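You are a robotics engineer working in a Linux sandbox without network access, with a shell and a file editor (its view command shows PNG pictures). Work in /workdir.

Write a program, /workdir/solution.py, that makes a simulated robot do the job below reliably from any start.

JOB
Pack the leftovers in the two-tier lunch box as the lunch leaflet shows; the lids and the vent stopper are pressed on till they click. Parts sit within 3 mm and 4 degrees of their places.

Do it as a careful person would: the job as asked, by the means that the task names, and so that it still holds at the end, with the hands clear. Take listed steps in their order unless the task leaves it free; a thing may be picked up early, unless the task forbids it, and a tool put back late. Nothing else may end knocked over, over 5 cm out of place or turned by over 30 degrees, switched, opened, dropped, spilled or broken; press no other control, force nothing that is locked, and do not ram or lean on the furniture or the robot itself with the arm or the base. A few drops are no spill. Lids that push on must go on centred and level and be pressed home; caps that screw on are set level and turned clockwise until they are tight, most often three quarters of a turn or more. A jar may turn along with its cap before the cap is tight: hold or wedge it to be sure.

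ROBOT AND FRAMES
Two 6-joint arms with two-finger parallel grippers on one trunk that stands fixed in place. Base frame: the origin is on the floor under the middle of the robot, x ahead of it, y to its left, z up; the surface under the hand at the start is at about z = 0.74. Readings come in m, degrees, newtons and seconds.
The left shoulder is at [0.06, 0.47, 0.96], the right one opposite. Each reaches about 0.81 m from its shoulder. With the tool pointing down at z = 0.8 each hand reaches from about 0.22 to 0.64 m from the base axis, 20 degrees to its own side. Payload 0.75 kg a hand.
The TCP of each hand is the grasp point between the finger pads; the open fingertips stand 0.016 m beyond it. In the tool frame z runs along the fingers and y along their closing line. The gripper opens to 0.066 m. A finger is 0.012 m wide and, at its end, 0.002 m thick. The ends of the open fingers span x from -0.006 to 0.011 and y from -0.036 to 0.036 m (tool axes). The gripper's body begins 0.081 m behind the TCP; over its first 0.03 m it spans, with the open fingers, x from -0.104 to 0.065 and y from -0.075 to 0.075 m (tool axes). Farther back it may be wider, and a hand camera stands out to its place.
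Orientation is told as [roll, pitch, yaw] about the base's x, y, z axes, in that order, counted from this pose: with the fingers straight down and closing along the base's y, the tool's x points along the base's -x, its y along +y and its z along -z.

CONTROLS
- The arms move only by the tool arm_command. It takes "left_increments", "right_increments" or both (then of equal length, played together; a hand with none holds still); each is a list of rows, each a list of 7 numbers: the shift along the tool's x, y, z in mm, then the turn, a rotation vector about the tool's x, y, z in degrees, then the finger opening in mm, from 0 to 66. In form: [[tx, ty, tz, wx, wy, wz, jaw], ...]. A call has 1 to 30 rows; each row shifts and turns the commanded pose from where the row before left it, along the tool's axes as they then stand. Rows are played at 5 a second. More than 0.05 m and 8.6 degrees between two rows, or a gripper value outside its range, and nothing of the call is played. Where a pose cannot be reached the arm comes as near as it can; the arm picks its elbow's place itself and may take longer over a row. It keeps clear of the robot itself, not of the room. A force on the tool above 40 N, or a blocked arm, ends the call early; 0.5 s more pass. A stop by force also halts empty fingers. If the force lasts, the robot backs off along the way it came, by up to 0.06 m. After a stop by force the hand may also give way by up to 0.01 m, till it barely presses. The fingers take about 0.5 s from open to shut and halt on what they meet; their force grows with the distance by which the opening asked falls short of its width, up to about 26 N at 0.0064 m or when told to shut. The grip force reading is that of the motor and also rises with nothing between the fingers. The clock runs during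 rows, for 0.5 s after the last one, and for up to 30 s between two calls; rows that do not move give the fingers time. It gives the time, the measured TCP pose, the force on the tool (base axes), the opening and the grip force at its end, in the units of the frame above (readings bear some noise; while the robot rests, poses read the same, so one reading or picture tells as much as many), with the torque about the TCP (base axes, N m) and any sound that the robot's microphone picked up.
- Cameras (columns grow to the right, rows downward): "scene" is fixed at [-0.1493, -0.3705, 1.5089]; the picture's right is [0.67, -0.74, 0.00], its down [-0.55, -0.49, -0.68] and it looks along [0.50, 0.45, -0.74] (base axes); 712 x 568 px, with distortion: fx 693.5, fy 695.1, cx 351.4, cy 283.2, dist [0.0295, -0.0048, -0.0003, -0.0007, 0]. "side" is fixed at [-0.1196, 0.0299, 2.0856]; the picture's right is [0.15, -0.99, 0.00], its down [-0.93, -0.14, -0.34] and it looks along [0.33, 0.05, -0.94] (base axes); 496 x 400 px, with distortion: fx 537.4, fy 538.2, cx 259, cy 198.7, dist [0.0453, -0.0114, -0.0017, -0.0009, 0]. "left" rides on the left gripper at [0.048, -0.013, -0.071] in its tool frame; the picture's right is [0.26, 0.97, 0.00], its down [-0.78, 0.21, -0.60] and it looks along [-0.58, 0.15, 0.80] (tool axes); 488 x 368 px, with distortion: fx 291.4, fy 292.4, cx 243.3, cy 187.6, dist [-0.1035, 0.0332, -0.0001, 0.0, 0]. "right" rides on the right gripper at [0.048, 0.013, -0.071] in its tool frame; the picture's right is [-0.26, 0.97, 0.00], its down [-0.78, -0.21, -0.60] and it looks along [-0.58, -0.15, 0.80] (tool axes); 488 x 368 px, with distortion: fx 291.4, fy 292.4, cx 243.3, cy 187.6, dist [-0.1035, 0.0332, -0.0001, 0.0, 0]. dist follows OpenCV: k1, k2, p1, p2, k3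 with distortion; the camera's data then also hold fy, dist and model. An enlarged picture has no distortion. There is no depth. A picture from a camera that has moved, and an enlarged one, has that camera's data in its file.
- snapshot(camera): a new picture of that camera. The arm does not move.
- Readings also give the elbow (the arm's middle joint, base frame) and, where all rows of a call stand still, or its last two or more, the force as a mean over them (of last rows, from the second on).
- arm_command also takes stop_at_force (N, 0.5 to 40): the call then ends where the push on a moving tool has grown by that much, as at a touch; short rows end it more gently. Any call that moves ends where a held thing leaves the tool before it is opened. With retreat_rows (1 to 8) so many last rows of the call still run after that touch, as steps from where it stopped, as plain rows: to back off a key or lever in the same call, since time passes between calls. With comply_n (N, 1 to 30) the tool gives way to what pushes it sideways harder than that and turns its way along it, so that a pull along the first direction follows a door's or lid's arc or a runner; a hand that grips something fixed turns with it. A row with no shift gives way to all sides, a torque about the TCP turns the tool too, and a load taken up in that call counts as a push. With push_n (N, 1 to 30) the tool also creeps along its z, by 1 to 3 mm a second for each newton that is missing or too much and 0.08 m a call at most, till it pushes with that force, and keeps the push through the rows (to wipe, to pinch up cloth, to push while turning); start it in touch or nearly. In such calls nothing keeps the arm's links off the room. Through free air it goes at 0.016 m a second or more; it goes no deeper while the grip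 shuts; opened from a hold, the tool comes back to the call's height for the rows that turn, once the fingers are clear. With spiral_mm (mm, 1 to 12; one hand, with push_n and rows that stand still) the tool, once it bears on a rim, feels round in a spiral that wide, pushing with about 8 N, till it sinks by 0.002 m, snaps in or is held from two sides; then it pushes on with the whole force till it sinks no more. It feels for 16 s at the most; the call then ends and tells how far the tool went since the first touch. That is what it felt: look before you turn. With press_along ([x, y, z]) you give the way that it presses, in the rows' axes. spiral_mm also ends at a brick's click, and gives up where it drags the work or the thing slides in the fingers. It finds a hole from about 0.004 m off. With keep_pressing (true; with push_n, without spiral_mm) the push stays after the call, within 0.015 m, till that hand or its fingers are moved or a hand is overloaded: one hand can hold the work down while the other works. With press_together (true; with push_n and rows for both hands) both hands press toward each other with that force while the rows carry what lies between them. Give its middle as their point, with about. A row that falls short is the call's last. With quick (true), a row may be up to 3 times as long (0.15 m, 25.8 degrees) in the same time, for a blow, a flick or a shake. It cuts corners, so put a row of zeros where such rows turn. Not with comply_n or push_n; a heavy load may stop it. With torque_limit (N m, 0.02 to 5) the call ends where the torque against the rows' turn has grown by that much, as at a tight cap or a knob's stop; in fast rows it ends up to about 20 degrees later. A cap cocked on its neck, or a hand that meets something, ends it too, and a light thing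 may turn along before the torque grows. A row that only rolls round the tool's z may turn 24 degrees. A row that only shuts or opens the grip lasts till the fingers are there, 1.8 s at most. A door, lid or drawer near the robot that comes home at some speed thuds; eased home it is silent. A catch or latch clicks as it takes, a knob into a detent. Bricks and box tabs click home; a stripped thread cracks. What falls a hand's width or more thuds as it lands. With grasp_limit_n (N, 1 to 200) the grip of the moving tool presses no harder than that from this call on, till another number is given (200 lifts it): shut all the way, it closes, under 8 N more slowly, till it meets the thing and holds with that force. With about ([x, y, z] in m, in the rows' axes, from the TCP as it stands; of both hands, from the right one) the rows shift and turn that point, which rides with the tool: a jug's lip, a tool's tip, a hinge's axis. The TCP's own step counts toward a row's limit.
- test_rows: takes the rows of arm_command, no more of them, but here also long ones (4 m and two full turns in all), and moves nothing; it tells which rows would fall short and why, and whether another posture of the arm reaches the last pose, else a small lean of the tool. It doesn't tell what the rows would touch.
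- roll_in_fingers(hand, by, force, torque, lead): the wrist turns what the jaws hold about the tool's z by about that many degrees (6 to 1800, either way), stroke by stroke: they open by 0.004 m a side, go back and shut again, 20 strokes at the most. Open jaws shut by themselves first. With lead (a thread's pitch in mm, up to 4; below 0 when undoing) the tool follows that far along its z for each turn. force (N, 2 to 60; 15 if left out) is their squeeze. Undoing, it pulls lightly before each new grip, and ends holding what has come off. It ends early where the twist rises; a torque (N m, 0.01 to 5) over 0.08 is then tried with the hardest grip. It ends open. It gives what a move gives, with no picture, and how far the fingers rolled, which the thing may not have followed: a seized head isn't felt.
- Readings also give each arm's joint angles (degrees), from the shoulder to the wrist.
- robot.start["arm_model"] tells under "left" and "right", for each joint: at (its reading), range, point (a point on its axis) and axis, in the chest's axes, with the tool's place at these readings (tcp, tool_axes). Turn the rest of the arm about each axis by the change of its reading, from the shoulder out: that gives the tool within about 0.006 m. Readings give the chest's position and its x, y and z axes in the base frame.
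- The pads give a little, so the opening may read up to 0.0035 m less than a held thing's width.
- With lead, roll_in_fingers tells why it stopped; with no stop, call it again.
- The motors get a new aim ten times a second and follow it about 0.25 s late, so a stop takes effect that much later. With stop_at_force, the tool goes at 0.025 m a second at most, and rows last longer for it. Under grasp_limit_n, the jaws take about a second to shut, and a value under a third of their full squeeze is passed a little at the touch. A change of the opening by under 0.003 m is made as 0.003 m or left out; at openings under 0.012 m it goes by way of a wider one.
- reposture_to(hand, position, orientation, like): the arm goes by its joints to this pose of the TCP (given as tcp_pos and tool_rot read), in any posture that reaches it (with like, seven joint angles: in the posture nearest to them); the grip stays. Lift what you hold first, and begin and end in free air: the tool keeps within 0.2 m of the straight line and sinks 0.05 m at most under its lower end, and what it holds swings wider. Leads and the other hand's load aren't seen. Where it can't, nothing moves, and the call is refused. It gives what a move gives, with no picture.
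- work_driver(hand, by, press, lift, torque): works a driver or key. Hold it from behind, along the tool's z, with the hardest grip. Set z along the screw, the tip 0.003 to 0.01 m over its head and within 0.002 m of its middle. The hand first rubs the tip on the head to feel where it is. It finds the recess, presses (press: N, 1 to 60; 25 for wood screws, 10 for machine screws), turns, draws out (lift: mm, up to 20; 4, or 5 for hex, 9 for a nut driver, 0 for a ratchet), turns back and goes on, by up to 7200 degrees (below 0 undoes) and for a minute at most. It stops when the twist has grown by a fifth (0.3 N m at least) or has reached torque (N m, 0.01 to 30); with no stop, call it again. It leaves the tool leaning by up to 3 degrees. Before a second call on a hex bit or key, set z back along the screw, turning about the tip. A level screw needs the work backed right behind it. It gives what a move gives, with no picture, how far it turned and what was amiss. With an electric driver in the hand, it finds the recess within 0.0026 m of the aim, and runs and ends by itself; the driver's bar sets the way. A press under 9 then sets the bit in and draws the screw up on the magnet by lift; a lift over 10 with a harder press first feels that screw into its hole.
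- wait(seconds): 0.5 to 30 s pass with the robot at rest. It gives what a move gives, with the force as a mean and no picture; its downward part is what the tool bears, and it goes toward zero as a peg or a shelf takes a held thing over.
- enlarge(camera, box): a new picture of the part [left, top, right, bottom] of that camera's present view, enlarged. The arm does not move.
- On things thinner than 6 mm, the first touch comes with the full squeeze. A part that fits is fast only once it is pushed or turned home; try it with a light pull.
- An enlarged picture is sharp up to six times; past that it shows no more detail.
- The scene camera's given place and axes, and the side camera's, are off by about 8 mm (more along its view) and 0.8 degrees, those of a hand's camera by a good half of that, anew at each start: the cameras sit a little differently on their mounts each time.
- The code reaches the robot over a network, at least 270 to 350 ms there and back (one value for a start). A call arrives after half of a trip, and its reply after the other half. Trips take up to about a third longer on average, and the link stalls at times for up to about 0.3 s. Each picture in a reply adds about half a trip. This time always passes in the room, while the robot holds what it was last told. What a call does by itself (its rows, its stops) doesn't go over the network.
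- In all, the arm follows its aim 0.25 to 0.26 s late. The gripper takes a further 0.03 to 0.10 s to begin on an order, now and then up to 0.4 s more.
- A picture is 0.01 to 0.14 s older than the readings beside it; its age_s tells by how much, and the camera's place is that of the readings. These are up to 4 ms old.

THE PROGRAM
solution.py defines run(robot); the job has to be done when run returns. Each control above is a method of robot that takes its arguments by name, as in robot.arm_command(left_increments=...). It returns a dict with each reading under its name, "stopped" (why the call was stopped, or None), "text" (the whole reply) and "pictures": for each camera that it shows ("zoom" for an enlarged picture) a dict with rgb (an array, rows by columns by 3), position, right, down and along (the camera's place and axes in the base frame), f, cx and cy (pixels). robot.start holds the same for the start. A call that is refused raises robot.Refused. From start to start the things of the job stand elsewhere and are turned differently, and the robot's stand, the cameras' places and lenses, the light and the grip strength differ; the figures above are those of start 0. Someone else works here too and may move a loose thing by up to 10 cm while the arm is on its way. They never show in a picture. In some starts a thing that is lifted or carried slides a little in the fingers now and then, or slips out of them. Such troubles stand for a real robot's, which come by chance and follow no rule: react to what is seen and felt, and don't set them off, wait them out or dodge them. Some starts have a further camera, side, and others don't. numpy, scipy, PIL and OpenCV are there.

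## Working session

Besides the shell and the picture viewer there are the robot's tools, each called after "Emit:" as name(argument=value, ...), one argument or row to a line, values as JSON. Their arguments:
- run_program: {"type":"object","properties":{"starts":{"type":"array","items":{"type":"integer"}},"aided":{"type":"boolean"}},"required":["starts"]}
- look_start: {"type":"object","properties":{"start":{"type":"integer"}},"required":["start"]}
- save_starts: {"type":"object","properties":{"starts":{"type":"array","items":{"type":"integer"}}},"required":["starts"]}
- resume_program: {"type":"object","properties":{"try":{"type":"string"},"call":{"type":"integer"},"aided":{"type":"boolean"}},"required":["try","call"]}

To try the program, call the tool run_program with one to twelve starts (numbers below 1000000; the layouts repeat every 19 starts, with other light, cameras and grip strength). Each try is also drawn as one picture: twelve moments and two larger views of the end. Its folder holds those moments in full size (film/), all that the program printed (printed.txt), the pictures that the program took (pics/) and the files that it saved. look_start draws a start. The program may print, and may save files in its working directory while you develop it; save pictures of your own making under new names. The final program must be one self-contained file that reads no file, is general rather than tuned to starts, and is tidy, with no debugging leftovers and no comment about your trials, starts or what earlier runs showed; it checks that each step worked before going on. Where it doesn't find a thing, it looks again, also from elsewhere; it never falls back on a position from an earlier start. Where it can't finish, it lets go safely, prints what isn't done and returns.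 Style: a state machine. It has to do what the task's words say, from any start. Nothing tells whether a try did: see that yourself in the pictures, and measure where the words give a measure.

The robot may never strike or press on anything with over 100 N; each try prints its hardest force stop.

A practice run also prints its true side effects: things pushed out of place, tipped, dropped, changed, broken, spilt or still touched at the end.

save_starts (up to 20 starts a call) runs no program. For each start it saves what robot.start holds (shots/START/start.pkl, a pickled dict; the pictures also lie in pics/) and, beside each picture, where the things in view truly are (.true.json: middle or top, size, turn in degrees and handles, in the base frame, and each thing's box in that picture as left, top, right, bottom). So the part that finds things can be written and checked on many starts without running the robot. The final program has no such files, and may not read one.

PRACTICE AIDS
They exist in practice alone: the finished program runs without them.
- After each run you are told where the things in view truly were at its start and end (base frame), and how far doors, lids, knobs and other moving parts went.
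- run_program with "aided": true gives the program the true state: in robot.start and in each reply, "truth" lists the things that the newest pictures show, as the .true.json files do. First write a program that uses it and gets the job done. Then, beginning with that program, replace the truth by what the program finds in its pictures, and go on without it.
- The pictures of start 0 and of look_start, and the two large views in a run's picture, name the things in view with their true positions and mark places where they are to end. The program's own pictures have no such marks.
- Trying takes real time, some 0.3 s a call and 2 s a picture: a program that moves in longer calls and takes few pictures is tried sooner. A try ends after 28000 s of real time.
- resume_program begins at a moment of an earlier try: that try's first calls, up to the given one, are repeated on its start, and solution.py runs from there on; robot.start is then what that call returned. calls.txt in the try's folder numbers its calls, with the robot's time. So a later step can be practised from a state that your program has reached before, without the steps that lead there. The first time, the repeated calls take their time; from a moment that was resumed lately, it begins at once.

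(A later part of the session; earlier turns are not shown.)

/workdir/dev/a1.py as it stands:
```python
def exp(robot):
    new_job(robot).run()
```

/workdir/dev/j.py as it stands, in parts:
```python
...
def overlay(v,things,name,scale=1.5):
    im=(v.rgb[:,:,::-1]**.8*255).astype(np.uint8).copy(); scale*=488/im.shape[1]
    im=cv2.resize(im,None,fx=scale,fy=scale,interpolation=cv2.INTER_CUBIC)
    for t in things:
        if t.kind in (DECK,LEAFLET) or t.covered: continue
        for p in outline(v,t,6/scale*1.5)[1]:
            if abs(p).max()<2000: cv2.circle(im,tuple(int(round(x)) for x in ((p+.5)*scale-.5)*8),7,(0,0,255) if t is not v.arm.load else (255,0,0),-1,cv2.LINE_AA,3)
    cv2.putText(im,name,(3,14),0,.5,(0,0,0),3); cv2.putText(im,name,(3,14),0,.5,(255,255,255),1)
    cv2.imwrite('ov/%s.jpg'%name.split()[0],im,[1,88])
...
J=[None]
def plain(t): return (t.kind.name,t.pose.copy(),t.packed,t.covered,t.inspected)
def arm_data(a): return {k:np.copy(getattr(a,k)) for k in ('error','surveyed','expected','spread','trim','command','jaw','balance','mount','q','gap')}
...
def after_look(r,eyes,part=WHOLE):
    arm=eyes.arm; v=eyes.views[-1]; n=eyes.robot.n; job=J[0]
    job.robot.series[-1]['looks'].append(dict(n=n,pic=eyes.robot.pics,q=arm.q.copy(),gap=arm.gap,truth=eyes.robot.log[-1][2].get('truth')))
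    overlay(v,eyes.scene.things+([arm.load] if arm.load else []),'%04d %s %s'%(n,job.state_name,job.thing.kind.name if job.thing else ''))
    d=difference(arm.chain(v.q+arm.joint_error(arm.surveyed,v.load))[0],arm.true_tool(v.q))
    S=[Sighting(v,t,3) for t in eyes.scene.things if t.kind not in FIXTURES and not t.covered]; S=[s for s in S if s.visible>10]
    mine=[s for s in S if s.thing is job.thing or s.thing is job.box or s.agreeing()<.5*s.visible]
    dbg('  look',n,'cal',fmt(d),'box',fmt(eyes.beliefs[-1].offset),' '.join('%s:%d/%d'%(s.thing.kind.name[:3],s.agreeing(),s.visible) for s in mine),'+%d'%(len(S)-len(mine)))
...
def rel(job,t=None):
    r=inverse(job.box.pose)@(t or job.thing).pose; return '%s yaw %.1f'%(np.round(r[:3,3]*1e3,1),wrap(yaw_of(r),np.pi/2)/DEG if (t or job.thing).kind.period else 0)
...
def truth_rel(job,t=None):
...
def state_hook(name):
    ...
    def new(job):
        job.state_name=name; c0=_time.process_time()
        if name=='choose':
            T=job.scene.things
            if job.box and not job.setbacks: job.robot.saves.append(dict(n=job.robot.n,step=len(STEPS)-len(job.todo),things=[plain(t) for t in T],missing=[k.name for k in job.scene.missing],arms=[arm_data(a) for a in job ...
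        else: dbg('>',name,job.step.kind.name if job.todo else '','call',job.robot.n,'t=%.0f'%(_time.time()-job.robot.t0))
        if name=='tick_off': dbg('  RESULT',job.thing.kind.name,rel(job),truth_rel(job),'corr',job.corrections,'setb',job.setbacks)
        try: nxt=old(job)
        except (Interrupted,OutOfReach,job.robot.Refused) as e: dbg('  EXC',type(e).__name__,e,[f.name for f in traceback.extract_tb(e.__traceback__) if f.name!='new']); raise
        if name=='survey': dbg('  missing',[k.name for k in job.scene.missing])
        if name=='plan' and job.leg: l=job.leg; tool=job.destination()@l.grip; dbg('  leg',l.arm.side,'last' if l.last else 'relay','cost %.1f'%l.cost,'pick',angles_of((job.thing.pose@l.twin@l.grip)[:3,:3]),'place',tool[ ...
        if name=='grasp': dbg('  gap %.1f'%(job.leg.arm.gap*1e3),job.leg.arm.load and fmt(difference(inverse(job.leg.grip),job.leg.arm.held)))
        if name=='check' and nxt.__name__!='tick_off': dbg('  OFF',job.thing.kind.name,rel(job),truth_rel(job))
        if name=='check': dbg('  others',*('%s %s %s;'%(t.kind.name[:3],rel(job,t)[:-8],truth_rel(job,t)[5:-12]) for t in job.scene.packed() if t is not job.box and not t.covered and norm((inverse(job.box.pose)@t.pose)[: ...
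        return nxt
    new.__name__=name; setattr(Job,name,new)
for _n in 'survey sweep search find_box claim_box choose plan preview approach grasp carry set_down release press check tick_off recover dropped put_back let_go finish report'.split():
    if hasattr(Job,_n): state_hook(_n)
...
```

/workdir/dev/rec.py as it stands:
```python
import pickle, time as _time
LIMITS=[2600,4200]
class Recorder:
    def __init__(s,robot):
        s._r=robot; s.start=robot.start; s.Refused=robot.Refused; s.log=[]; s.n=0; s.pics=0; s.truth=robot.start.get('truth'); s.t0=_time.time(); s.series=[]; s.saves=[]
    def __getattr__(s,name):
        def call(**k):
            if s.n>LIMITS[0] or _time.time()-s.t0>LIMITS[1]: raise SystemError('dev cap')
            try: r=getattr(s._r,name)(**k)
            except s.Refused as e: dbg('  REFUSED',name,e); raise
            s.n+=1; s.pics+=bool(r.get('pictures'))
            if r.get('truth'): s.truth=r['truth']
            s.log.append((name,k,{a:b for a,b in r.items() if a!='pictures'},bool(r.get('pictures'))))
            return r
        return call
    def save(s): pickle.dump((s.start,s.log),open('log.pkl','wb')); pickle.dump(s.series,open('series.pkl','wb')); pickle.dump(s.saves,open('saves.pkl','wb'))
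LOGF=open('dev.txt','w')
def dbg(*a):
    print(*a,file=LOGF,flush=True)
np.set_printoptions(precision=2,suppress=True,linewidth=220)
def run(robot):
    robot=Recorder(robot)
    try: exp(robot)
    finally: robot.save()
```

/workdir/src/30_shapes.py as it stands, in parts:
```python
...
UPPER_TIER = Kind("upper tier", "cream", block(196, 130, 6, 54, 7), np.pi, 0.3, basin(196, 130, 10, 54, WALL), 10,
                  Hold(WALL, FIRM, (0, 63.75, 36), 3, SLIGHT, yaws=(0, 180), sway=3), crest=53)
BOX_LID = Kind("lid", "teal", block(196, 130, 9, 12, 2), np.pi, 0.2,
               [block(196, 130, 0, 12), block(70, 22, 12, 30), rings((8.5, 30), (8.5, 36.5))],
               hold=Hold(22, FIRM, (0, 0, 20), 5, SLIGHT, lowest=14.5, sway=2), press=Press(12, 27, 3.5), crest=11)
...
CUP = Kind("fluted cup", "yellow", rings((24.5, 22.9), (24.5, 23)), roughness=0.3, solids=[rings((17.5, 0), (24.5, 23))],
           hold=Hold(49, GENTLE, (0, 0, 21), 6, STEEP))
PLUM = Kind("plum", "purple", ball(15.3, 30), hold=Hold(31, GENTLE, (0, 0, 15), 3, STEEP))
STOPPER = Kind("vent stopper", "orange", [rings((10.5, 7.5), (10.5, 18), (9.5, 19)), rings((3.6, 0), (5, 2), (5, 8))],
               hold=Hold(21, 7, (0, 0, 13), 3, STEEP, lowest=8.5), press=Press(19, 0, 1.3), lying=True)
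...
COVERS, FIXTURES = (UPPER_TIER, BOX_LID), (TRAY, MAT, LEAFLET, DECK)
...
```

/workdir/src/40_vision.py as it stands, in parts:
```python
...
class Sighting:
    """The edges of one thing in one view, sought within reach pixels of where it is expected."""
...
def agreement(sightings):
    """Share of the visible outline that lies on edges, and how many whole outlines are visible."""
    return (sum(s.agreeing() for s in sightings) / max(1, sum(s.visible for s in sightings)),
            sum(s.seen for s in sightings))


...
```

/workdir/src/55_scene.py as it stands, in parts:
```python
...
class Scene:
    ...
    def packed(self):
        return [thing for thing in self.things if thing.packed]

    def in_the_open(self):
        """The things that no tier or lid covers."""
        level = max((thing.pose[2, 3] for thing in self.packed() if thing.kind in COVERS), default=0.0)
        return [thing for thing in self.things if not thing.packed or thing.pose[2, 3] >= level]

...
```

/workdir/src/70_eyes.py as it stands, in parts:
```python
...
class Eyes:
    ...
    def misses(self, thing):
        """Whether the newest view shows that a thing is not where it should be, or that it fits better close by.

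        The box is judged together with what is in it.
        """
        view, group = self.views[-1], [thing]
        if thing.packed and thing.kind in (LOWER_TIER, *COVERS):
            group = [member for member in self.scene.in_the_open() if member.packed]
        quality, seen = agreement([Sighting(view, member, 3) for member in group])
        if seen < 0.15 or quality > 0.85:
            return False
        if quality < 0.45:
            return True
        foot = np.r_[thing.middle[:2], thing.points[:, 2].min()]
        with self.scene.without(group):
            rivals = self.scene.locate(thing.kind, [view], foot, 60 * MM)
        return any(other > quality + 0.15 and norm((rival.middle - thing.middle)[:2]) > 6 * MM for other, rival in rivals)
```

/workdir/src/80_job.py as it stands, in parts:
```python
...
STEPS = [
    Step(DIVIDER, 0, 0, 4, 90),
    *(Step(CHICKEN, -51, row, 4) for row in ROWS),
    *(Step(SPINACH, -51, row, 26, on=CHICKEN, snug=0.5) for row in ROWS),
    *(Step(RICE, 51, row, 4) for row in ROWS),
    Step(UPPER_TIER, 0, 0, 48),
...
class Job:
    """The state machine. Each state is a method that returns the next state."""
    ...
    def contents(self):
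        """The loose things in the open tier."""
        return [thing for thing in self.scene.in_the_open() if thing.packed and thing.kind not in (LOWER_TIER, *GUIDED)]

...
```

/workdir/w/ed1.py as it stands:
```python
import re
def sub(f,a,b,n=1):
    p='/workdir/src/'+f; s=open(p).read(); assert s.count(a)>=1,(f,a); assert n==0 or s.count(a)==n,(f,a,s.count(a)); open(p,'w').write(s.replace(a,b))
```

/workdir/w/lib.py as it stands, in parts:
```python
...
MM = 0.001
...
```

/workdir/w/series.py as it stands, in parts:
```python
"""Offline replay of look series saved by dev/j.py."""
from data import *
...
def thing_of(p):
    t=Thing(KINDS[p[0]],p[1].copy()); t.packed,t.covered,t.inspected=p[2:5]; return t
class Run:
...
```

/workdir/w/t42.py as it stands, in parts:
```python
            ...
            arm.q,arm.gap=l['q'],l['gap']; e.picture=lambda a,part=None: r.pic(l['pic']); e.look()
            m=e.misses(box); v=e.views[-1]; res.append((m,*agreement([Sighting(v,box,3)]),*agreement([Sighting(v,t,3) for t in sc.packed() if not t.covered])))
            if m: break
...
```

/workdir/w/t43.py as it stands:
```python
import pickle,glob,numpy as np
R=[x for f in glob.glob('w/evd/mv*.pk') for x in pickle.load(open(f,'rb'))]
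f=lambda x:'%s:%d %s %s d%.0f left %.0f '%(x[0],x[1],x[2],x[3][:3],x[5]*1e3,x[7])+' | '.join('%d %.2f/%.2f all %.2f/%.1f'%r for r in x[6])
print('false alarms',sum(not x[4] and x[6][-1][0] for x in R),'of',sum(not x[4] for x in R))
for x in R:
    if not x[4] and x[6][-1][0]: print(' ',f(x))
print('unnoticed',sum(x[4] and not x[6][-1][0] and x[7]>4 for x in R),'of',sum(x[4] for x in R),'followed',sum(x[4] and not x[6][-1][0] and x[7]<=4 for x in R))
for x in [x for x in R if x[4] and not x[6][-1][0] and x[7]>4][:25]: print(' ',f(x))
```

```bash
cd /workdir && python3 - <<'E'
def rep(f,*pairs):
    s=open(f).read()
    for a,b in pairs: assert a in s,(f,a); s=s.replace(a,b)
    open(f,'w').write(s)
rep('dev/j.py',(" or t.covered: continue",": continue"),("t.packed,t.covered,t.inspected","t.packed,False,t.inspected"),
 ("for t in eyes.scene.things if t.kind not in FIXTURES and not t.covered]","for t in eyes.scene.in_the_open() if t.kind not in FIXTURES]"),
 ("overlay(v,eyes.scene.things+","overlay(v,eyes.scene.in_the_open()+"),
 ("for t in job.scene.packed() if t is not job.box and not t.covered and","for t in job.contents() if"),
 ("tick_off recover","tick_off audit recover"),
 ("        else: dbg('>',name","        elif name!='audit': dbg('>',name"),
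 ("        if name=='survey'","        if name=='audit' and nxt.__name__!='choose': dbg('  AUDIT',job.thing.kind.name,rel(job),truth_rel(job),nxt.__name__)\n        if name=='survey'"))
rep('w/series.py',("t.packed,t.covered,t.inspected=p[2:5]","t.packed,_,t.inspected=p[2:5]"))
rep('w/t42.py',("for t in sc.packed() if not t.covered","for t in sc.in_the_open() if t.packed"))
E
cat > dev/x_plum.py <<'E'
LIMITS[:]=[1100,2700]
STEPS[:]=[s for s in STEPS if s.kind in (UPPER_TIER,CUP,PLUM,BOX_LID,STOPPER)]
for _s,_f in zip([s for s in STEPS if s.kind is PLUM],(11,7)): _s.fall=_f*MM
_in_place=Job.in_place
Job.in_place=lambda job,t,shift,yaw: _in_place(job,t,max(shift,8) if t.kind is PLUM else shift,yaw)
E
./build.sh dev/j.py dev/x_plum.py dev/a1.py; (w/par.sh w/t42.py 0 2 3 4 9 11 12 13 16; python3 w/t43.py) 2>&1 | cut -c1-130;  /usr/bin/time -f "%M KB" w/par.sh w/sim.py runs/013_start0 runs/013_start3
```

```text
false alarms 2 of 466
  3:620 check upp d0 left 0 0 0.88/0.77 all 0.70/3.8 | 1 0.86/0.58 all 0.71/3.6
  11:36 preview low d0 left 1 0 0.98/0.80 all 0.98/0.8 | 1 0.02/0.54 all 0.02/0.5
unnoticed 10 of 230 followed 68
  3:666 carry upp d30 left 31 0 0.64/0.31 all 0.53/1.1 | 0 0.00/0.00 all 0.64/0.6
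  4:897 preview upp d15 left 5 0 1.00/0.39 all 0.99/1.4 | 0 1.00/0.10 all 0.98/0.8
  4:928 check upp d8 left 6 0 0.95/0.77 all 0.92/4.8 | 0 0.99/0.60 all 0.96/4.5
  9:955 preview upp d60 left 61 0 0.68/0.19 all 0.51/0.4 | 0 0.00/0.00 all 0.00/0.0
  11:546 preview upp d8 left 5 0 1.00/0.33 all 0.97/0.7 | 0 0.00/0.00 all 1.00/0.2
  11:941 check upp d15 left 7 0 0.98/0.91 all 0.91/4.7 | 0 0.78/0.93 all 0.81/4.7
  11:1002 preview upp d15 left 7 0 0.54/0.82 all 0.46/4.5 | 0 0.92/0.48 all 0.91/2.9
  12:74 preview low d60 left 60 0 0.93/0.16 all 0.93/0.2 | 0 0.00/0.00 all 0.00/0.0
  12:575 carry upp d15 left 11 0 0.49/0.48 all 0.55/1.5 | 0 0.71/0.22 all 0.62/1.3
  13:1090 carry upp d60 left 59 0 0.00/0.00 all 0.00/0.0 | 0 0.00/0.00 all 0.00/0.0bash: /usr/bin/time: No such file or directory
```

```bash
cd /workdir/w && cat > ed2.py <<'E'
from ed1 import sub
sub('70_eyes.py','''        quality, seen = agreement([Sighting(view, member, 3) for member in group])
        if seen < 0.15 or quality > 0.85:
            return False
        if quality < 0.45:
            return True
''','''        quality, seen = agreement([Sighting(view, member, 3) for member in group])
        if seen < 0.15 or quality < 0.45:
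            return seen >= 0.15
        quality = max(quality, agreement([Sighting(view, thing, 3)])[0])
        if quality > 0.85:
            return False
''')
E
python3 ed2.py; cd ..; echo "import resource; print('maxrss MB',resource.getrusage(resource.RUSAGE_SELF).ru_maxrss//1024)" >> w/sim.py; ./build.sh dev/j.py dev/x_plum.py dev/a1.py; w/par.sh w/sim.py runs/013_start0 runs/013_start3
```

```text
The lunch box is packed.
013_start0 56s calls 853 looks 207 rows 4442 l0/0°div r6/7°>l2/14°chi r6/7°>l2/17°chi l0/7°spi l2/21°spi r3/0°>l0/0°ric r3/0°>l0/0°ric l0/0°upp l0/0°div l2/10°sau r3/0°>l0/0°sau r3/0°>l0/0°pot clo r3/0°>l0/0°pot clo r4/10°>l0/0°flu r5/10°>l0/0°flu r3/0°>l0/0°plu r3/20°plu l0/0°lid r3/0°>l0/0°ven 
maxrss MB 273
The lunch box is packed.
013_start3 47s calls 870 looks 211 rows 4512 l0/0°div l3/14°chi r6/0°>l2/17°chi l1/7°spi l3/21°spi r3/0°>l0/0°ric r3/0°>l0/0°ric l0/0°upp l0/0°div r4/10°>l0/0°sau r3/0°>l0/0°sau r3/0°>l0/0°pot clo r3/0°>l0/0°pot clo r7/20°>l0/0°flu r11/36°>l0/0°flu r3/0°>l0/0°plu r3/0°>l0/0°plu l0/0°lid r3/0°>l0/0°ven 
maxrss MB 297
```

```bash
cd /workdir && ls && cat build.sh && cat dev/x_plum.py && cat dev/a1.py dev/j.py && wc -l src/*
```

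```text
__pycache__
build.sh
dev
pics
runs
shots
solution.py
src
src_ctx5
src_ctx6
src_ctx7
start0
w
#!/bin/bash
cd /workdir; cat src/*.py > w/lib.py
if [ -n "$1" ]; then cat w/lib.py dev/rec.py "$@" > solution.py; else cp w/lib.py solution.py; fi
python3 -m py_compile solution.py
LIMITS[:]=[1100,2700]
STEPS[:]=[s for s in STEPS if s.kind in (UPPER_TIER,CUP,PLUM,BOX_LID,STOPPER)]
for _s,_f in zip([s for s in STEPS if s.kind is PLUM],(11,7)): _s.fall=_f*MM
_in_place=Job.in_place
Job.in_place=lambda job,t,shift,yaw: _in_place(job,t,max(shift,8) if t.kind is PLUM else shift,yaw)
def exp(robot):
    new_job(robot).run()
import os, traceback
os.makedirs('ov',exist_ok=True)
KN={'lower lunch box tier':LOWER_TIER,'upper lunch box tier':UPPER_TIER,'divider':DIVIDER,'leftover chicken piece':CHICKEN,'leftover spinach clump':SPINACH,'rice ball':RICE,'sauce pot':POT,'fluted cup':CUP,'small plum':PLUM}
KINDS={k.name:k for k in [*INVENTORY,DECK,SEALED_POT]}
def fmt(d): return '(%.1f %.1f %.1f|%.1f %.1f %.1f)'%(*(d[:3]*1e3),*(d[3:]/DEG))
def overlay(v,things,name,scale=1.5):
    im=(v.rgb[:,:,::-1]**.8*255).astype(np.uint8).copy(); scale*=488/im.shape[1]
    im=cv2.resize(im,None,fx=scale,fy=scale,interpolation=cv2.INTER_CUBIC)
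    for t in things:
        if t.kind in (DECK,LEAFLET): continue
        for p in outline(v,t,6/scale*1.5)[1]:
            if abs(p).max()<2000: cv2.circle(im,tuple(int(round(x)) for x in ((p+.5)*scale-.5)*8),7,(0,0,255) if t is not v.arm.load else (255,0,0),-1,cv2.LINE_AA,3)
    cv2.putText(im,name,(3,14),0,.5,(0,0,0),3); cv2.putText(im,name,(3,14),0,.5,(255,255,255),1)
    cv2.imwrite('ov/%s.jpg'%name.split()[0],im,[1,88])
def wrapm(cls,name,after,before=None):
    old=getattr(cls,name)
    def new(*a,**k):
        if before: before(*a,**k)
        r=old(*a,**k)
        if after: after(r,*a,**k)
        return r
    new.__name__=name
    setattr(cls,name,new)
J=[None]
def plain(t): return (t.kind.name,t.pose.copy(),t.packed,False,t.inspected)
def arm_data(a): return {k:np.copy(getattr(a,k)) for k in ('error','surveyed','expected','spread','trim','command','jaw','balance','mount','q','gap')}
def before_begin(eyes,arm,doubts,error=None):
    job=J[0]; T=eyes.scene.things
    job.robot.series.append(dict(state=job.state_name,step=len(STEPS)-len(job.todo),n=job.robot.n,side=arm.side,arm=arm_data(arm),things=[plain(t) for t in T],doubts={T.index(t):d for t,d in doubts.items() if t in T},error=error,
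        thing=T.index(job.thing) if job.thing in T else None,box=T.index(job.box) if job.box in T else None,far=job.far_row,load=arm.load and (arm.load.kind.name,arm.held.copy()),looks=[]))
wrapm(Eyes,'begin',None,before_begin)
def after_look(r,eyes,part=WHOLE):
    arm=eyes.arm; v=eyes.views[-1]; n=eyes.robot.n; job=J[0]
    job.robot.series[-1]['looks'].append(dict(n=n,pic=eyes.robot.pics,q=arm.q.copy(),gap=arm.gap,truth=eyes.robot.log[-1][2].get('truth')))
    overlay(v,eyes.scene.in_the_open()+([arm.load] if arm.load else []),'%04d %s %s'%(n,job.state_name,job.thing.kind.name if job.thing else ''))
    d=difference(arm.chain(v.q+arm.joint_error(arm.surveyed,v.load))[0],arm.true_tool(v.q))
    S=[Sighting(v,t,3) for t in eyes.scene.in_the_open() if t.kind not in FIXTURES]; S=[s for s in S if s.visible>10]
    mine=[s for s in S if s.thing is job.thing or s.thing is job.box or s.agreeing()<.5*s.visible]
    dbg('  look',n,'cal',fmt(d),'box',fmt(eyes.beliefs[-1].offset),' '.join('%s:%d/%d'%(s.thing.kind.name[:3],s.agreeing(),s.visible) for s in mine),'+%d'%(len(S)-len(mine)))
wrapm(Eyes,'look',after_look)
def rel(job,t=None):
    r=inverse(job.box.pose)@(t or job.thing).pose; return '%s yaw %.1f'%(np.round(r[:3,3]*1e3,1),wrap(yaw_of(r),np.pi/2)/DEG if (t or job.thing).kind.period else 0)
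def after_load(r,eyes,view):
    a=view.arm; dbg('  load q%.2f seen%.2f'%r,fmt(difference(inverse(J[0].leg.grip),a.held)),'gap %.1f'%(a.gap*1e3))
wrapm(Eyes,'fit_load',after_load)
wrapm(Eyes,'misses',lambda r,eyes,t: r and dbg('  MISSES',t.kind.name,'%.2f %.2f'%agreement([Sighting(eyes.views[-1],t,3)]),t.middle*1e3,[u['centre'] for u in eyes.robot.truth or [] if KN.get(u['name']) is t.kind]))
wrapm(Arm,'push',lambda r,arm,q,forces: dbg('  push',arm.robot.n,'%.0f'%forces[-1],fmt(difference(arm.true_tool(q),arm.tool)),'z %.1f'%(arm.tool[2,3]*1e3),'F',arm.force))
wrapm(Arm,'settle',lambda r,arm,target,*a,**k: dbg('  settle',arm.robot.n,fmt(difference(target,arm.tool)),'F',arm.force))
wrapm(Job,'lower',lambda r,job,tool,entry: dbg('  lower' if r else '  JAM',job.robot.n,'entry %.0f'%(entry*1e3),fmt(difference(tool,job.arm.tool)),'F',job.arm.force))
wrapm(Job,'setback',lambda r,job,remedy: dbg('  SETBACK',job.setbacks,job.state_name,job.todo and job.step.kind.name,'->',r.__name__,'call',job.robot.n))
def after_take(r,arm,reply):
    if reply.get('stopped'): dbg('  STOPPED',reply['stopped'])
    if reply.get('heard'): dbg('  HEARD',arm.robot.n,reply['heard'])
wrapm(Arm,'take',after_take)
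def truth_rel(job,t=None):
    tr=job.robot.truth or []; t=t or job.thing
    for b in tr:
        if KN.get(b['name']) in (LOWER_TIER,UPPER_TIER): job.true_box[KN[b['name']]]=b
    b=job.true_box.get(LOWER_TIER if job.box.kind is LOWER_TIER else UPPER_TIER); kind=POT if t.kind is SEALED_POT else t.kind
    c=[u for u in tr if KN.get(u['name']) is kind]
    if not b or not c: return ''
    u=min(c,key=lambda u:norm(np.array(u['centre'])-t.middle)); B=flat_pose(*b['centre'][:2],b['centre'][2]-.027,b['yaw']*DEG)
    if B[:3,0]@job.box.pose[:3,0]<0: B=B@flat_pose(0,0,0,np.pi)
    return 'TRUE %s yaw %.0f tilt %s'%(np.round(apply(inverse(B),[*u['centre'][:2],u['centre'][2]-kind.size[2]/2])*1e3,1),wrap(u['yaw']*DEG-yaw_of(B),np.pi/2)/DEG if kind.period else 0,u['tilt'])
def state_hook(name):
    old=getattr(Job,name)
    def new(job):
        job.state_name=name; c0=_time.process_time()
        if name=='choose':
            T=job.scene.things
            if job.box and not job.setbacks: job.robot.saves.append(dict(n=job.robot.n,step=len(STEPS)-len(job.todo),things=[plain(t) for t in T],missing=[k.name for k in job.scene.missing],arms=[arm_data(a) for a in job.arms],box=T.index(job.box),far=job.far_row))
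        elif name!='audit': dbg('>',name,job.step.kind.name if job.todo else '','call',job.robot.n,'t=%.0f'%(_time.time()-job.robot.t0))
        if name=='tick_off': dbg('  RESULT',job.thing.kind.name,rel(job),truth_rel(job),'corr',job.corrections,'setb',job.setbacks)
        try: nxt=old(job)
        except (Interrupted,OutOfReach,job.robot.Refused) as e: dbg('  EXC',type(e).__name__,e,[f.name for f in traceback.extract_tb(e.__traceback__) if f.name!='new']); raise
        if name=='audit' and nxt.__name__!='choose': dbg('  AUDIT',job.thing.kind.name,rel(job),truth_rel(job),nxt.__name__)
        if name=='survey': dbg('  missing',[k.name for k in job.scene.missing])
        if name=='plan' and job.leg: l=job.leg; tool=job.destination()@l.grip; dbg('  leg',l.arm.side,'last' if l.last else 'relay','cost %.1f'%l.cost,'pick',angles_of((job.thing.pose@l.twin@l.grip)[:3,:3]),'place',tool[:3,3]*1e3,angles_of(tool[:3,:3]),'open %.0f'%(l.opening*1e3),'cpu %.1f'%(_time.process_time()-c0))
        if name=='grasp': dbg('  gap %.1f'%(job.leg.arm.gap*1e3),job.leg.arm.load and fmt(difference(inverse(job.leg.grip),job.leg.arm.held)))
        if name=='check' and nxt.__name__!='tick_off': dbg('  OFF',job.thing.kind.name,rel(job),truth_rel(job))
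        if name=='check': dbg('  others',*('%s %s %s;'%(t.kind.name[:3],rel(job,t)[:-8],truth_rel(job,t)[5:-12]) for t in job.contents() if norm((inverse(job.box.pose)@t.pose)[:2,3])>.02 and norm(np.abs((inverse(job.box.pose)@t.pose)[:2,3])-(.051,.031))>.002))
        return nxt
    new.__name__=name; setattr(Job,name,new)
for _n in 'survey sweep search find_box claim_box choose plan preview approach grasp carry set_down release press check tick_off audit recover dropped put_back let_go finish report'.split():
    if hasattr(Job,_n): state_hook(_n)
def new_job(robot):
    job=J[0]=Job(robot); job.true_box={}; return job
   97 src/10_geometry.py
  280 src/20_arm.py
  190 src/30_shapes.py
  390 src/40_vision.py
   65 src/50_survey.py
  135 src/55_scene.py
  242 src/60_planning.py
   76 src/70_eyes.py
  501 src/80_job.py
 1976 total
```

```bash
cd /workdir && cat src/80_job.py
```

```text
# ---------------------------------------------------------------- the job

class Step:
    """One part of the leaflet: a kind of thing and its place in mm, on the box's topmost tier or on its lid.

    The long side of the box runs along x, and row 1 is the one farther from the robot. A part that sits on
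    another follows it by the share snug. Where the fingers have no room, they let it go from the height fall.
    """

    def __init__(self, kind, x, row, z, yaw=0, on=None, snug=0.0, fall=0):
        self.kind, self.x, self.row, self.z, self.yaw = kind, x * MM, row, z * MM, yaw * DEG
        self.on, self.snug, self.fall = on, snug, fall * MM


ROWS, ROW_OFFSET = (1, -1), 31 * MM
STEPS = [
    Step(DIVIDER, 0, 0, 4, 90),
    *(Step(CHICKEN, -51, row, 4) for row in ROWS),
    *(Step(SPINACH, -51, row, 26, on=CHICKEN, snug=0.5) for row in ROWS),
    *(Step(RICE, 51, row, 4) for row in ROWS),
    Step(UPPER_TIER, 0, 0, 48),
    Step(DIVIDER, 0, 0, 10, 90),
    *(Step(POT, -51, row, 10) for row in ROWS),
    *(step for row in ROWS for step in (Step(POT_LID, -51, row, 29, on=POT, snug=1.0),
                                        Step(SEALED_POT, -51, row, 10))),
    *(Step(CUP, 51, row, 10) for row in ROWS),
    *(Step(PLUM, 51, row, 10, on=CUP, snug=0.5, fall=9) for row in ROWS),
    Step(BOX_LID, 0, 0, 45),
    Step(STOPPER, 0, 0, 29),
]
GUIDED = (DIVIDER, POT_LID, STOPPER, *COVERS)  # parts that their seats hold in place

# Tool poses from which the table is surveyed: x, y, z, yaw and pitch.
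OUTLOOKS = {
    "right": [(0.38, -0.26, 1.06, 0, 20), (0.33, -0.12, 1.06, 0, 15), (0.30, -0.04, 0.98, 90, 10),
              (0.30, -0.08, 0.92, 30, 5), (0.38, -0.08, 0.97, -90, 10), (0.46, -0.20, 1.02, -165, 15),
              (0.46, -0.20, 0.96, -10, 5)],
    "left": [(0.33, 0.08, 1.04, -60, 15), (0.30, 0.03, 0.97, -90, 10), (0.34, 0.04, 0.92, -60, 0),
             (0.34, 0.20, 1.06, 0, 15), (0.45, 0.20, 1.02, -165, 15), (0.38, 0.42, 1.06, 0, 20),
             (0.38, 0.26, 0.97, 90, 10), (0.42, 0.52, 0.96, -60, 10)],
}
PATIENCE = 10  # setbacks that one step may have
NUDGES = MM * np.array([(0, 0, 0), (0, 0, 0), (0, 1.3, 0), (0, -1.3, 0), (1.3, 0, 0), (-1.3, 0, 0)])
HARDEST_PUSH = 33.0
SHORT_LIFT = 4 * MM


class Job:
    """The state machine. Each state is a method that returns the next state."""

    def __init__(self, robot):
        self.robot, self.scene = robot, Scene()
        self.arms = [Arm(robot, "right"), Arm(robot, "left")]
        self.planner, self.eyes = Planner(self.scene, self.arms), Eyes(robot, self.scene)
        self.todo, self.doubtful, self.taken_up = list(STEPS), [], []
        self.placed = {}  # the step of each thing that is done
        self.box, self.far_row = None, 1  # the topmost tier or lid, and the side of its far row
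        self.arm, self.thing, self.leg = self.arms[0], None, None
        self.previewed = self.origin = self.last_seen = None
        self.setbacks = self.corrections = self.relays = self.jams = 0

    def run(self):
        state = self.survey
        while state:
            try:
                state = state()
            except (Interrupted, OutOfReach, self.robot.Refused) as trouble:
                self.arm = getattr(trouble, "arm", self.arm)
                state = self.setback(self.recover)

    def setback(self, remedy):
        """Counts a setback. When patience is at an end, only what puts the load down is still tried."""
        self.setbacks += 1
        self.planner.whim = 0.5 * (self.setbacks - 1)
        if self.setbacks > PATIENCE + 5:
            return self.report
        if self.setbacks > PATIENCE + 3 and self.arm.load:
            return self.let_go
        if self.setbacks > PATIENCE and remedy != self.recover:
            return self.put_back if self.arm.load else self.finish
        return remedy

    # -- places

    @property
    def step(self):
        return self.todo[0]

    @property
    def clicked(self):
        return any(arm.clicked for arm in self.arms)

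    def contents(self):
        """The loose things in the open tier."""
        return [thing for thing in self.scene.in_the_open() if thing.packed and thing.kind not in (LOWER_TIER, *GUIDED)]

    def nominal_goal(self, step):
        proud = step.kind.press.proud if step.kind.press and not self.clicked else 0.0
        return self.box.pose @ flat_pose(step.x, step.row * self.far_row * ROW_OFFSET, step.z + proud, step.yaw)

    def base(self, step):
        """The packed thing that a step's part sits on, or None."""
        return min((thing for thing in self.scene.packed() if thing.kind is step.on),
                   key=lambda thing: norm((thing.pose - self.nominal_goal(step))[:2, 3]), default=None)

    def goal(self, step=None):
        step = step or self.step
        goal, base = self.nominal_goal(step), self.base(step)
        return shifted(goal, step.snug * (base.pose - goal)[:3, 3] * (1, 1, 0)) if base else goal

    def destination(self):
        """Where the thing of the present leg is to be let go."""
        if not self.leg.last:
            return self.leg.place
        return self.goal() @ pose(NUDGES[self.jams] + self.step.fall * UP) @ self.leg.place

    def over_destination(self):
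        return self.planner.hover(self.destination() @ inverse(self.arm.held), self.arm.gap, self.arm.load_points)

    def in_place(self, thing, shift, yaw):
        """Whether a thing stands upright within so many mm and degrees of its goal."""
        off, period = inverse(self.goal(self.placed.get(thing))) @ thing.pose, thing.kind.period
        turned = abs(wrap(yaw_of(off), period)) if period else 0.0
        return norm(off[:2, 3]) < shift * MM and turned < yaw * DEG and tilt_of(off) < 20 * DEG

    # -- moves

    def travel(self, arm, target):
        self.planner.make_way(arm)
        self.arm = arm
        arm.follow(self.planner.way(arm, target))

    def close_in(self, arm, target, thing):
        """Looks from afar, then from the pose that target gives; tells whether a thing is where it should be."""
        self.travel(arm, self.planner.afar(target(), arm.load_points))
        self.eyes.look()
        if thing and self.eyes.misses(thing):
            return False
        arm.move(target())
        self.eyes.look()
        return not (thing and self.eyes.misses(thing))

    def lower(self, tool, entry):
        """Brings the tool down by stages from the height entry to just over a pose; tells whether the way was free."""
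        arm, near = self.arm, 3 * MM
        entry = max(entry, near)
        arm.move(raised(tool, entry), step=10 * MM)
        arm.settle(raised(tool, entry), 0.5 * MM)
        for height in [*np.linspace(entry, near, int((entry + 8 * MM) / (11 * MM)) + 1)[1:], 0.7 * MM]:
            if height < near:
                arm.settle(raised(tool, near), 0.6 * MM, 3)
            arm.move(raised(tool, height), step=6 * MM)
            if (arm.tool - tool)[2, 3] > height + 3.2 * MM:
                return False
        return True

    def withdraw(self):
        """Takes the fingers away from what they touched, up to where they can open wide."""
        self.arm.move(self.planner.stand_off(self.arm.tool), step=9 * MM)
        self.arm.fingers(WIDE_OPEN, 1, grasp_limit_n=FIRM)

    def tour(self, arm, shift=(0, 0, 0)):
        """Views of the table from all outlooks of an arm, and their pictures."""
        self.arm, views, pictures = arm, [], []
        arm.error = arm.surveyed
        for outlook in OUTLOOKS[arm.side]:
            arm.move(shifted(tool_pose(*outlook), shift), step=45 * MM)
            pictures.append(self.eyes.picture(arm))
            views.append(View(arm, pictures[-1], self.scene.things))
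        arm.move(parking(arm), step=45 * MM)
        return views, pictures

    def look_round(self, kind, middle, levels):
        """Looks at a place from three sides; returns the clearest unknown thing of a kind near it, or None."""
        vantages = list(self.planner.vantages(np.r_[middle[:2], max(levels)], 0.24 + kind.size[0] / 2))
        if not vantages:
            return None
        self.eyes.begin(vantages[0][0], {})
        for arm, tool in vantages:
            self.travel(arm, tool)
            self.eyes.look()
        finds = [find for level in levels
                 for find in self.scene.locate(kind, self.eyes.views, np.r_[middle[:2], level], 0.16, 8)]
        quality, thing = max(finds, key=lambda find: find[0], default=(0.0, None))
        return thing if quality > 0.55 else None

    def forget(self, thing):
        """Gives up the known place of a thing."""
        if thing in self.scene.things:
            self.scene.things.remove(thing)
        self.scene.missing.append(thing.kind)
        self.last_seen = thing.middle

    def lose(self, thing):
        self.forget(thing)
        return self.setback(self.search)

    # -- states: finding

    def survey(self):
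        """Calibrates both arms and finds the things."""
        for self.arm in self.arms:
            self.arm.reposture(raised(parking(self.arm), 0.1))
        views = []
        for arm in self.arms:
            own, pictures = self.tour(arm)
            arm.balance = white_balance(pictures)
            calibrate_mount(arm, pictures)
            views += own
        for view in views:
            view.hide_fingers()
        rough_calibration(views)
        self.scene.take_stock(views, DISTINCT, 0.3)
        self.scene.register(views, (20, 12, 8, 4))
        self.scene.take_stock(views, INVENTORY)
        self.scene.register(views, (5, 3, 3))
        for arm in self.arms:
            arm.surveyed = arm.error
        return self.sweep if self.scene.missing else self.choose

    def sweep(self):
        """Looks over the whole table again, from other places, for what is missing."""
        angle, views = 2.4 * self.setbacks, []
        for arm in self.arms:
            self.travel(arm, parking(arm))
            views += self.tour(arm, (0.03 * np.cos(angle), 0.04 * np.sin(angle), 0.03))[0]
        for view in views:
            view.hide_fingers()
        self.scene.take_stock(views, self.scene.missing)
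        return self.choose

    def search(self):
        """Looks round the place where the present step's thing was last."""
        levels = [TABLE_MIDDLE[2]]
        if norm((self.last_seen - self.box.middle)[:2]) < 0.16:
            levels.append(self.goal()[2, 3])
        thing = self.look_round(self.step.kind, self.last_seen, levels)
        if thing:
            self.scene.add_find(thing)
            self.scene.set_on_ground(thing, 7 * MM)
            self.thing, thing.inspected = thing, True
        return self.choose

    def find_box(self):
        """Looks round the place where the box was."""
        box = self.box
        with self.scene.without(self.scene.packed()):
            found = self.look_round(box.kind, box.middle, [box.pose[2, 3]])
        if found is None:
            return self.setback(self.find_box)
        yaw = yaw_of(box.pose) + wrap(yaw_of(found.pose) - yaw_of(box.pose), np.pi)
        self.scene.move_packed(flat_pose(*found.pose[:2, 3], box.pose[2, 3], yaw) @ inverse(box.pose))
        return self.choose

    def claim_box(self):
        """Takes the lower tier as the box, with the chicken's end toward the nearer shoulder."""
        if LOWER_TIER in self.scene.missing:
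            return self.setback(self.sweep)
        self.box = self.scene.all_of(LOWER_TIER)[0]
        self.box.packed = True
        nearest = min((arm.shoulder - self.box.middle for arm in self.arms), key=norm)
        if self.box.pose[:3, 0] @ nearest > 0:
            self.box.pose = self.box.pose @ flat_pose(0, 0, 0, np.pi)
        self.far_row = -np.sign(self.box.pose[:3, 1] @ nearest)
        return self.choose

    # -- states: packing

    def choose(self):
        if not self.todo or self.setbacks > PATIENCE:
            return self.finish
        if self.box is None:
            return self.claim_box
        kind = self.step.kind
        if kind in self.scene.missing:
            return self.setback(self.sweep if self.last_seen is None or self.setbacks % 3 == 2 else self.search)
        if self.thing not in self.scene.things:
            self.thing = min((thing for thing in self.scene.all_of(kind) if not thing.packed),
                             key=lambda thing: norm(thing.middle - self.goal()[:3, 3]))
        if kind is STOPPER and not self.thing.inspected:  # from afar it looks the same standing and lying
            self.forget(self.thing)
            return self.search
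        if self.in_place(self.thing, 6, 10):
            self.thing.packed = True
            return self.press if kind.press and not self.clicked else self.check
        return self.plan

    def plan(self):
        thing, goal = self.thing, raised(self.goal(), self.step.fall)
        leg = self.leg = self.planner.plan(thing, goal, [self.base(self.step)] if self.step.fall else [])
        self.jams = 0
        if leg is None:
            return self.lose(thing)
        if not leg.last:
            self.relays += 1
            return self.approach if self.relays < 3 else self.setback(self.approach)
        way = difference(thing.pose @ leg.twin, leg.place)
        leg.short = thing.packed and thing.kind not in GUIDED and norm(way[:3]) < 9 * MM and norm(way[3:]) < 20 * DEG
        leg.place = inverse(goal) @ leg.place
        return self.approach if leg.short else self.preview

    def preview(self):
        """Looks at the goal with the empty hand, in the posture in which the thing will be brought."""
        arm, grip, base = self.leg.arm, self.leg.grip, self.base(self.step)
        bulk = apply(inverse(grip), self.thing.kind.bulk)
        self.eyes.begin(arm, {thing: leeway(1.5, 0.3, 1) for thing in (self.thing, base) if thing})
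        if not self.close_in(arm, lambda: self.planner.hover(self.destination() @ grip, WIDE_OPEN, bulk), self.box):
            return self.setback(self.find_box)
        self.previewed = arm.error, self.box.pose
        return self.approach

    def approach(self):
        leg, thing = self.leg, self.thing
        self.eyes.begin(leg.arm, {} if leg.short else {thing: leeway(4, 0.7, 5)})
        found = self.close_in(leg.arm, lambda: self.planner.stand_off(thing.pose @ leg.twin @ leg.grip), thing)
        return self.grasp if found else self.lose(thing)

    def grasp(self):
        arm, thing, hold = self.arm, self.thing, self.thing.kind.hold
        self.origin = thing.pose @ self.leg.twin
        tool = self.origin @ self.leg.grip
        arm.fingers(self.leg.opening, 1)
        arm.move(backed(tool, 22 * MM), step=15 * MM)
        arm.settle(backed(tool, 22 * MM), 1.2 * MM, 3)
        arm.move(tool, step=8 * MM)
        if arm.settle(tool, 0.7 * MM, 4) > 3.5 * MM:
            self.withdraw()
            return self.lose(thing)
        self.scene.things.remove(thing)
        arm.load, arm.held, thing.packed = thing, inverse(self.leg.grip), False
        arm.fingers(0.0, 2, grasp_limit_n=hold.squeeze)
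        if arm.holding:  # the fingers centre it along their closing line only
            arm.held = shifted(arm.held, (inverse(arm.tool) @ self.origin - arm.held)[:3, 3] * (1, 0, 1))
            arm.move(raised(arm.tool, SHORT_LIFT) if self.leg.short
                     else self.planner.hover(arm.tool, hold.width, arm.load_points), step=12 * MM)
        if not arm.holding:
            return self.dropped
        return self.set_down if self.leg.short else self.carry

    def carry(self):
        arm, error = self.arm, None
        if self.leg.last:
            error, box_pose = self.previewed
            self.scene.move_packed(box_pose @ inverse(self.box.pose))
        self.eyes.begin(arm, {}, error)
        watched = self.box if self.leg.last and self.step.kind not in COVERS else None
        found = self.close_in(arm, self.over_destination, watched)
        if not arm.holding:
            return self.dropped
        return self.set_down if found else self.setback(self.put_back)

    def set_down(self):
        tool = self.destination() @ inverse(self.arm.held)
        free = self.lower(tool, SHORT_LIFT if self.leg.short else (self.over_destination() - tool)[2, 3] - 9 * MM)
        if free or self.leg.short or not self.leg.last:
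            return self.release
        self.arm.move(self.over_destination(), step=10 * MM)
        self.jams += 1
        return self.carry if self.jams < len(NUDGES) else self.setback(self.put_back)

    def release(self):
        arm, thing = self.arm, self.thing
        thing.pose, thing.packed = self.goal() if self.leg.last else self.leg.place, self.leg.last
        self.scene.things.append(thing)
        arm.load = None
        arm.fingers(max(release_opening(thing.kind.hold), arm.gap + RELEASE), 2)
        self.withdraw()
        return self.choose

    def press(self):
        """Presses a lid or the stopper harder and harder till it clicks."""
        thing, press = self.thing, self.thing.kind.press
        arm, grip = self.planner.touch(thing)
        self.eyes.begin(arm, {thing: leeway(3, 1, 2)})
        if not self.close_in(arm, lambda: self.planner.stand_off(thing.pose @ grip), thing):
            return self.lose(thing)
        if not self.in_place(thing, 5, 4):
            return self.setback(self.plan)
        tool = thing.pose @ grip
        arm.fingers(press.gap, 1)
        seated = self.lower(tool, 12 * MM)
        for force in range(8, 48, 4) if seated else ():
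            clicked = self.clicked
            arm.push(arm.joints_for(raised(tool, (arm.tool - tool)[2, 3]), arm.q), [force - 2, force, force])
            if clicked or arm.force[2] > HARDEST_PUSH:
                arm.push(arm.q, [force * 2 / 3, force / 3, 0])
                break
        self.withdraw()
        if not self.clicked:
            return self.setback(self.press if seated and self.setbacks % 2 == 0 else self.plan)
        thing.pose = raised(thing.pose, (self.goal() - thing.pose)[2, 3])
        return self.tick_off if thing.kind is POT_LID else self.check

    def check(self):
        """Measures from above where the part has come to sit, and has it set again if it is off."""
        thing, kind = self.thing, self.thing.kind
        for arm, tool in self.planner.vantages(self.box.pose[:3, 3] + 30 * MM * UP, 0.29):
            self.eyes.begin(arm, {**dict.fromkeys(self.contents(), leeway(2, 0.3, 2)), thing: leeway(4, 0.3, 5)})
            self.travel(arm, tool)
            self.eyes.look()
            self.eyes.look(ROUND_SIGHT)
            if kind not in COVERS and self.eyes.misses(self.box):
                return self.setback(self.find_box)
            if not self.eyes.misses(thing):
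                break
        else:
            return self.lose(thing)
        slack = 0.3 * max(0, self.corrections - 2)
        if self.in_place(thing, 3.0 if kind in GUIDED else 1.7 + slack, 2.7 + slack):
            return self.tick_off
        self.corrections += 1
        if self.corrections < 7 and not self.clicked:
            return self.plan
        if not self.clicked:
            self.doubtful.append(kind)
        return self.tick_off

    def tick_off(self):
        thing, base, scene = self.thing, self.base(self.step), self.scene
        thing.pose = raised(thing.pose, (self.goal() - thing.pose)[2, 3])
        if thing.kind is DIVIDER:
            thing.pose = self.goal()
        elif thing.kind is POT_LID:
            scene.things[:] = [other for other in scene.things if other not in (thing, base)]
            scene.things.append(Thing(SEALED_POT, raised(thing.pose, (base.pose - thing.pose)[2, 3])))
        elif thing.kind in COVERS:
            scene.things[:] = [other for other in scene.things if not other.packed or other.kind.floor or other is thing]
            yaw = yaw_of(self.box.pose) + wrap(yaw_of(thing.pose) - yaw_of(self.box.pose), np.pi)
            self.box, thing.pose = thing, flat_pose(*thing.pose[:3, 3], yaw)
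        self.placed[thing] = self.todo.pop(0)
        self.thing = self.last_seen = None
        self.setbacks = self.corrections = self.relays = self.planner.whim = 0
        for arm in self.arms:
            arm.clicked = False
        return self.choose if thing.kind is POT_LID else self.audit

    def audit(self):
        """Takes up again the step of a part that the last check shows to be shifted or gone."""
        for thing in self.contents():
            step = self.placed.get(thing)
            if step is None or self.taken_up.count(step) >= 2 or thing.kind is POT:  # sauce may glare; its lid will tell
                continue
            gone = self.eyes.misses(thing)
            if gone or not self.in_place(thing, 2.3, 3.2):
                self.todo.insert(0, self.placed.pop(thing))
                self.taken_up.append(step)
                self.thing = thing
                return self.lose(thing) if gone else self.plan
        return self.choose

    # -- states: trouble and the end

    def recover(self):
        """Frees the arm after a move that was cut short."""
        arm = self.arm
        arm.regain(25 * MM)
        if arm.load:
            return self.put_back if arm.holding else self.dropped
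        self.withdraw()
        return self.choose if self.scene.all_of(*INVENTORY) else self.survey

    def dropped(self):
        arm, thing = self.arm, self.thing
        thing.pose, arm.load = arm.tool @ arm.held, None
        arm.fingers(self.leg.opening, 1)
        self.withdraw()
        return self.lose(thing)

    def put_back(self):
        self.leg.place, self.leg.last, self.leg.short = self.origin, False, False
        return self.carry

    def let_go(self):
        """Lowers the load straight down till it rests on something, and opens the hand."""
        arm = self.arm
        arm.command, height = arm.read, apply(arm.tool, arm.load_points)[:, 2].min() - TABLE_Z
        with suppress(Interrupted):
            arm.play([raised(arm.read, -depth) for depth in np.arange(0, height, 4 * MM)], stop_at_force=8)
        arm.command, arm.load = arm.read, None
        arm.fingers(min(WIDE_OPEN, arm.gap + 10 * MM))
        arm.regain(80 * MM)
        return self.finish

    def finish(self):
        for arm in self.arms:
            self.travel(arm, parking(arm))
        return self.report

    def report(self):
        if self.todo:
            print("Not done:", ", ".join(step.kind.name for step in self.todo))
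        if self.doubtful:
            print("Perhaps out of place:", ", ".join(kind.name for kind in self.doubtful))
        if not self.todo and not self.doubtful:
            print("The lunch box is packed.")


def run(robot):
    Job(robot).run()
```

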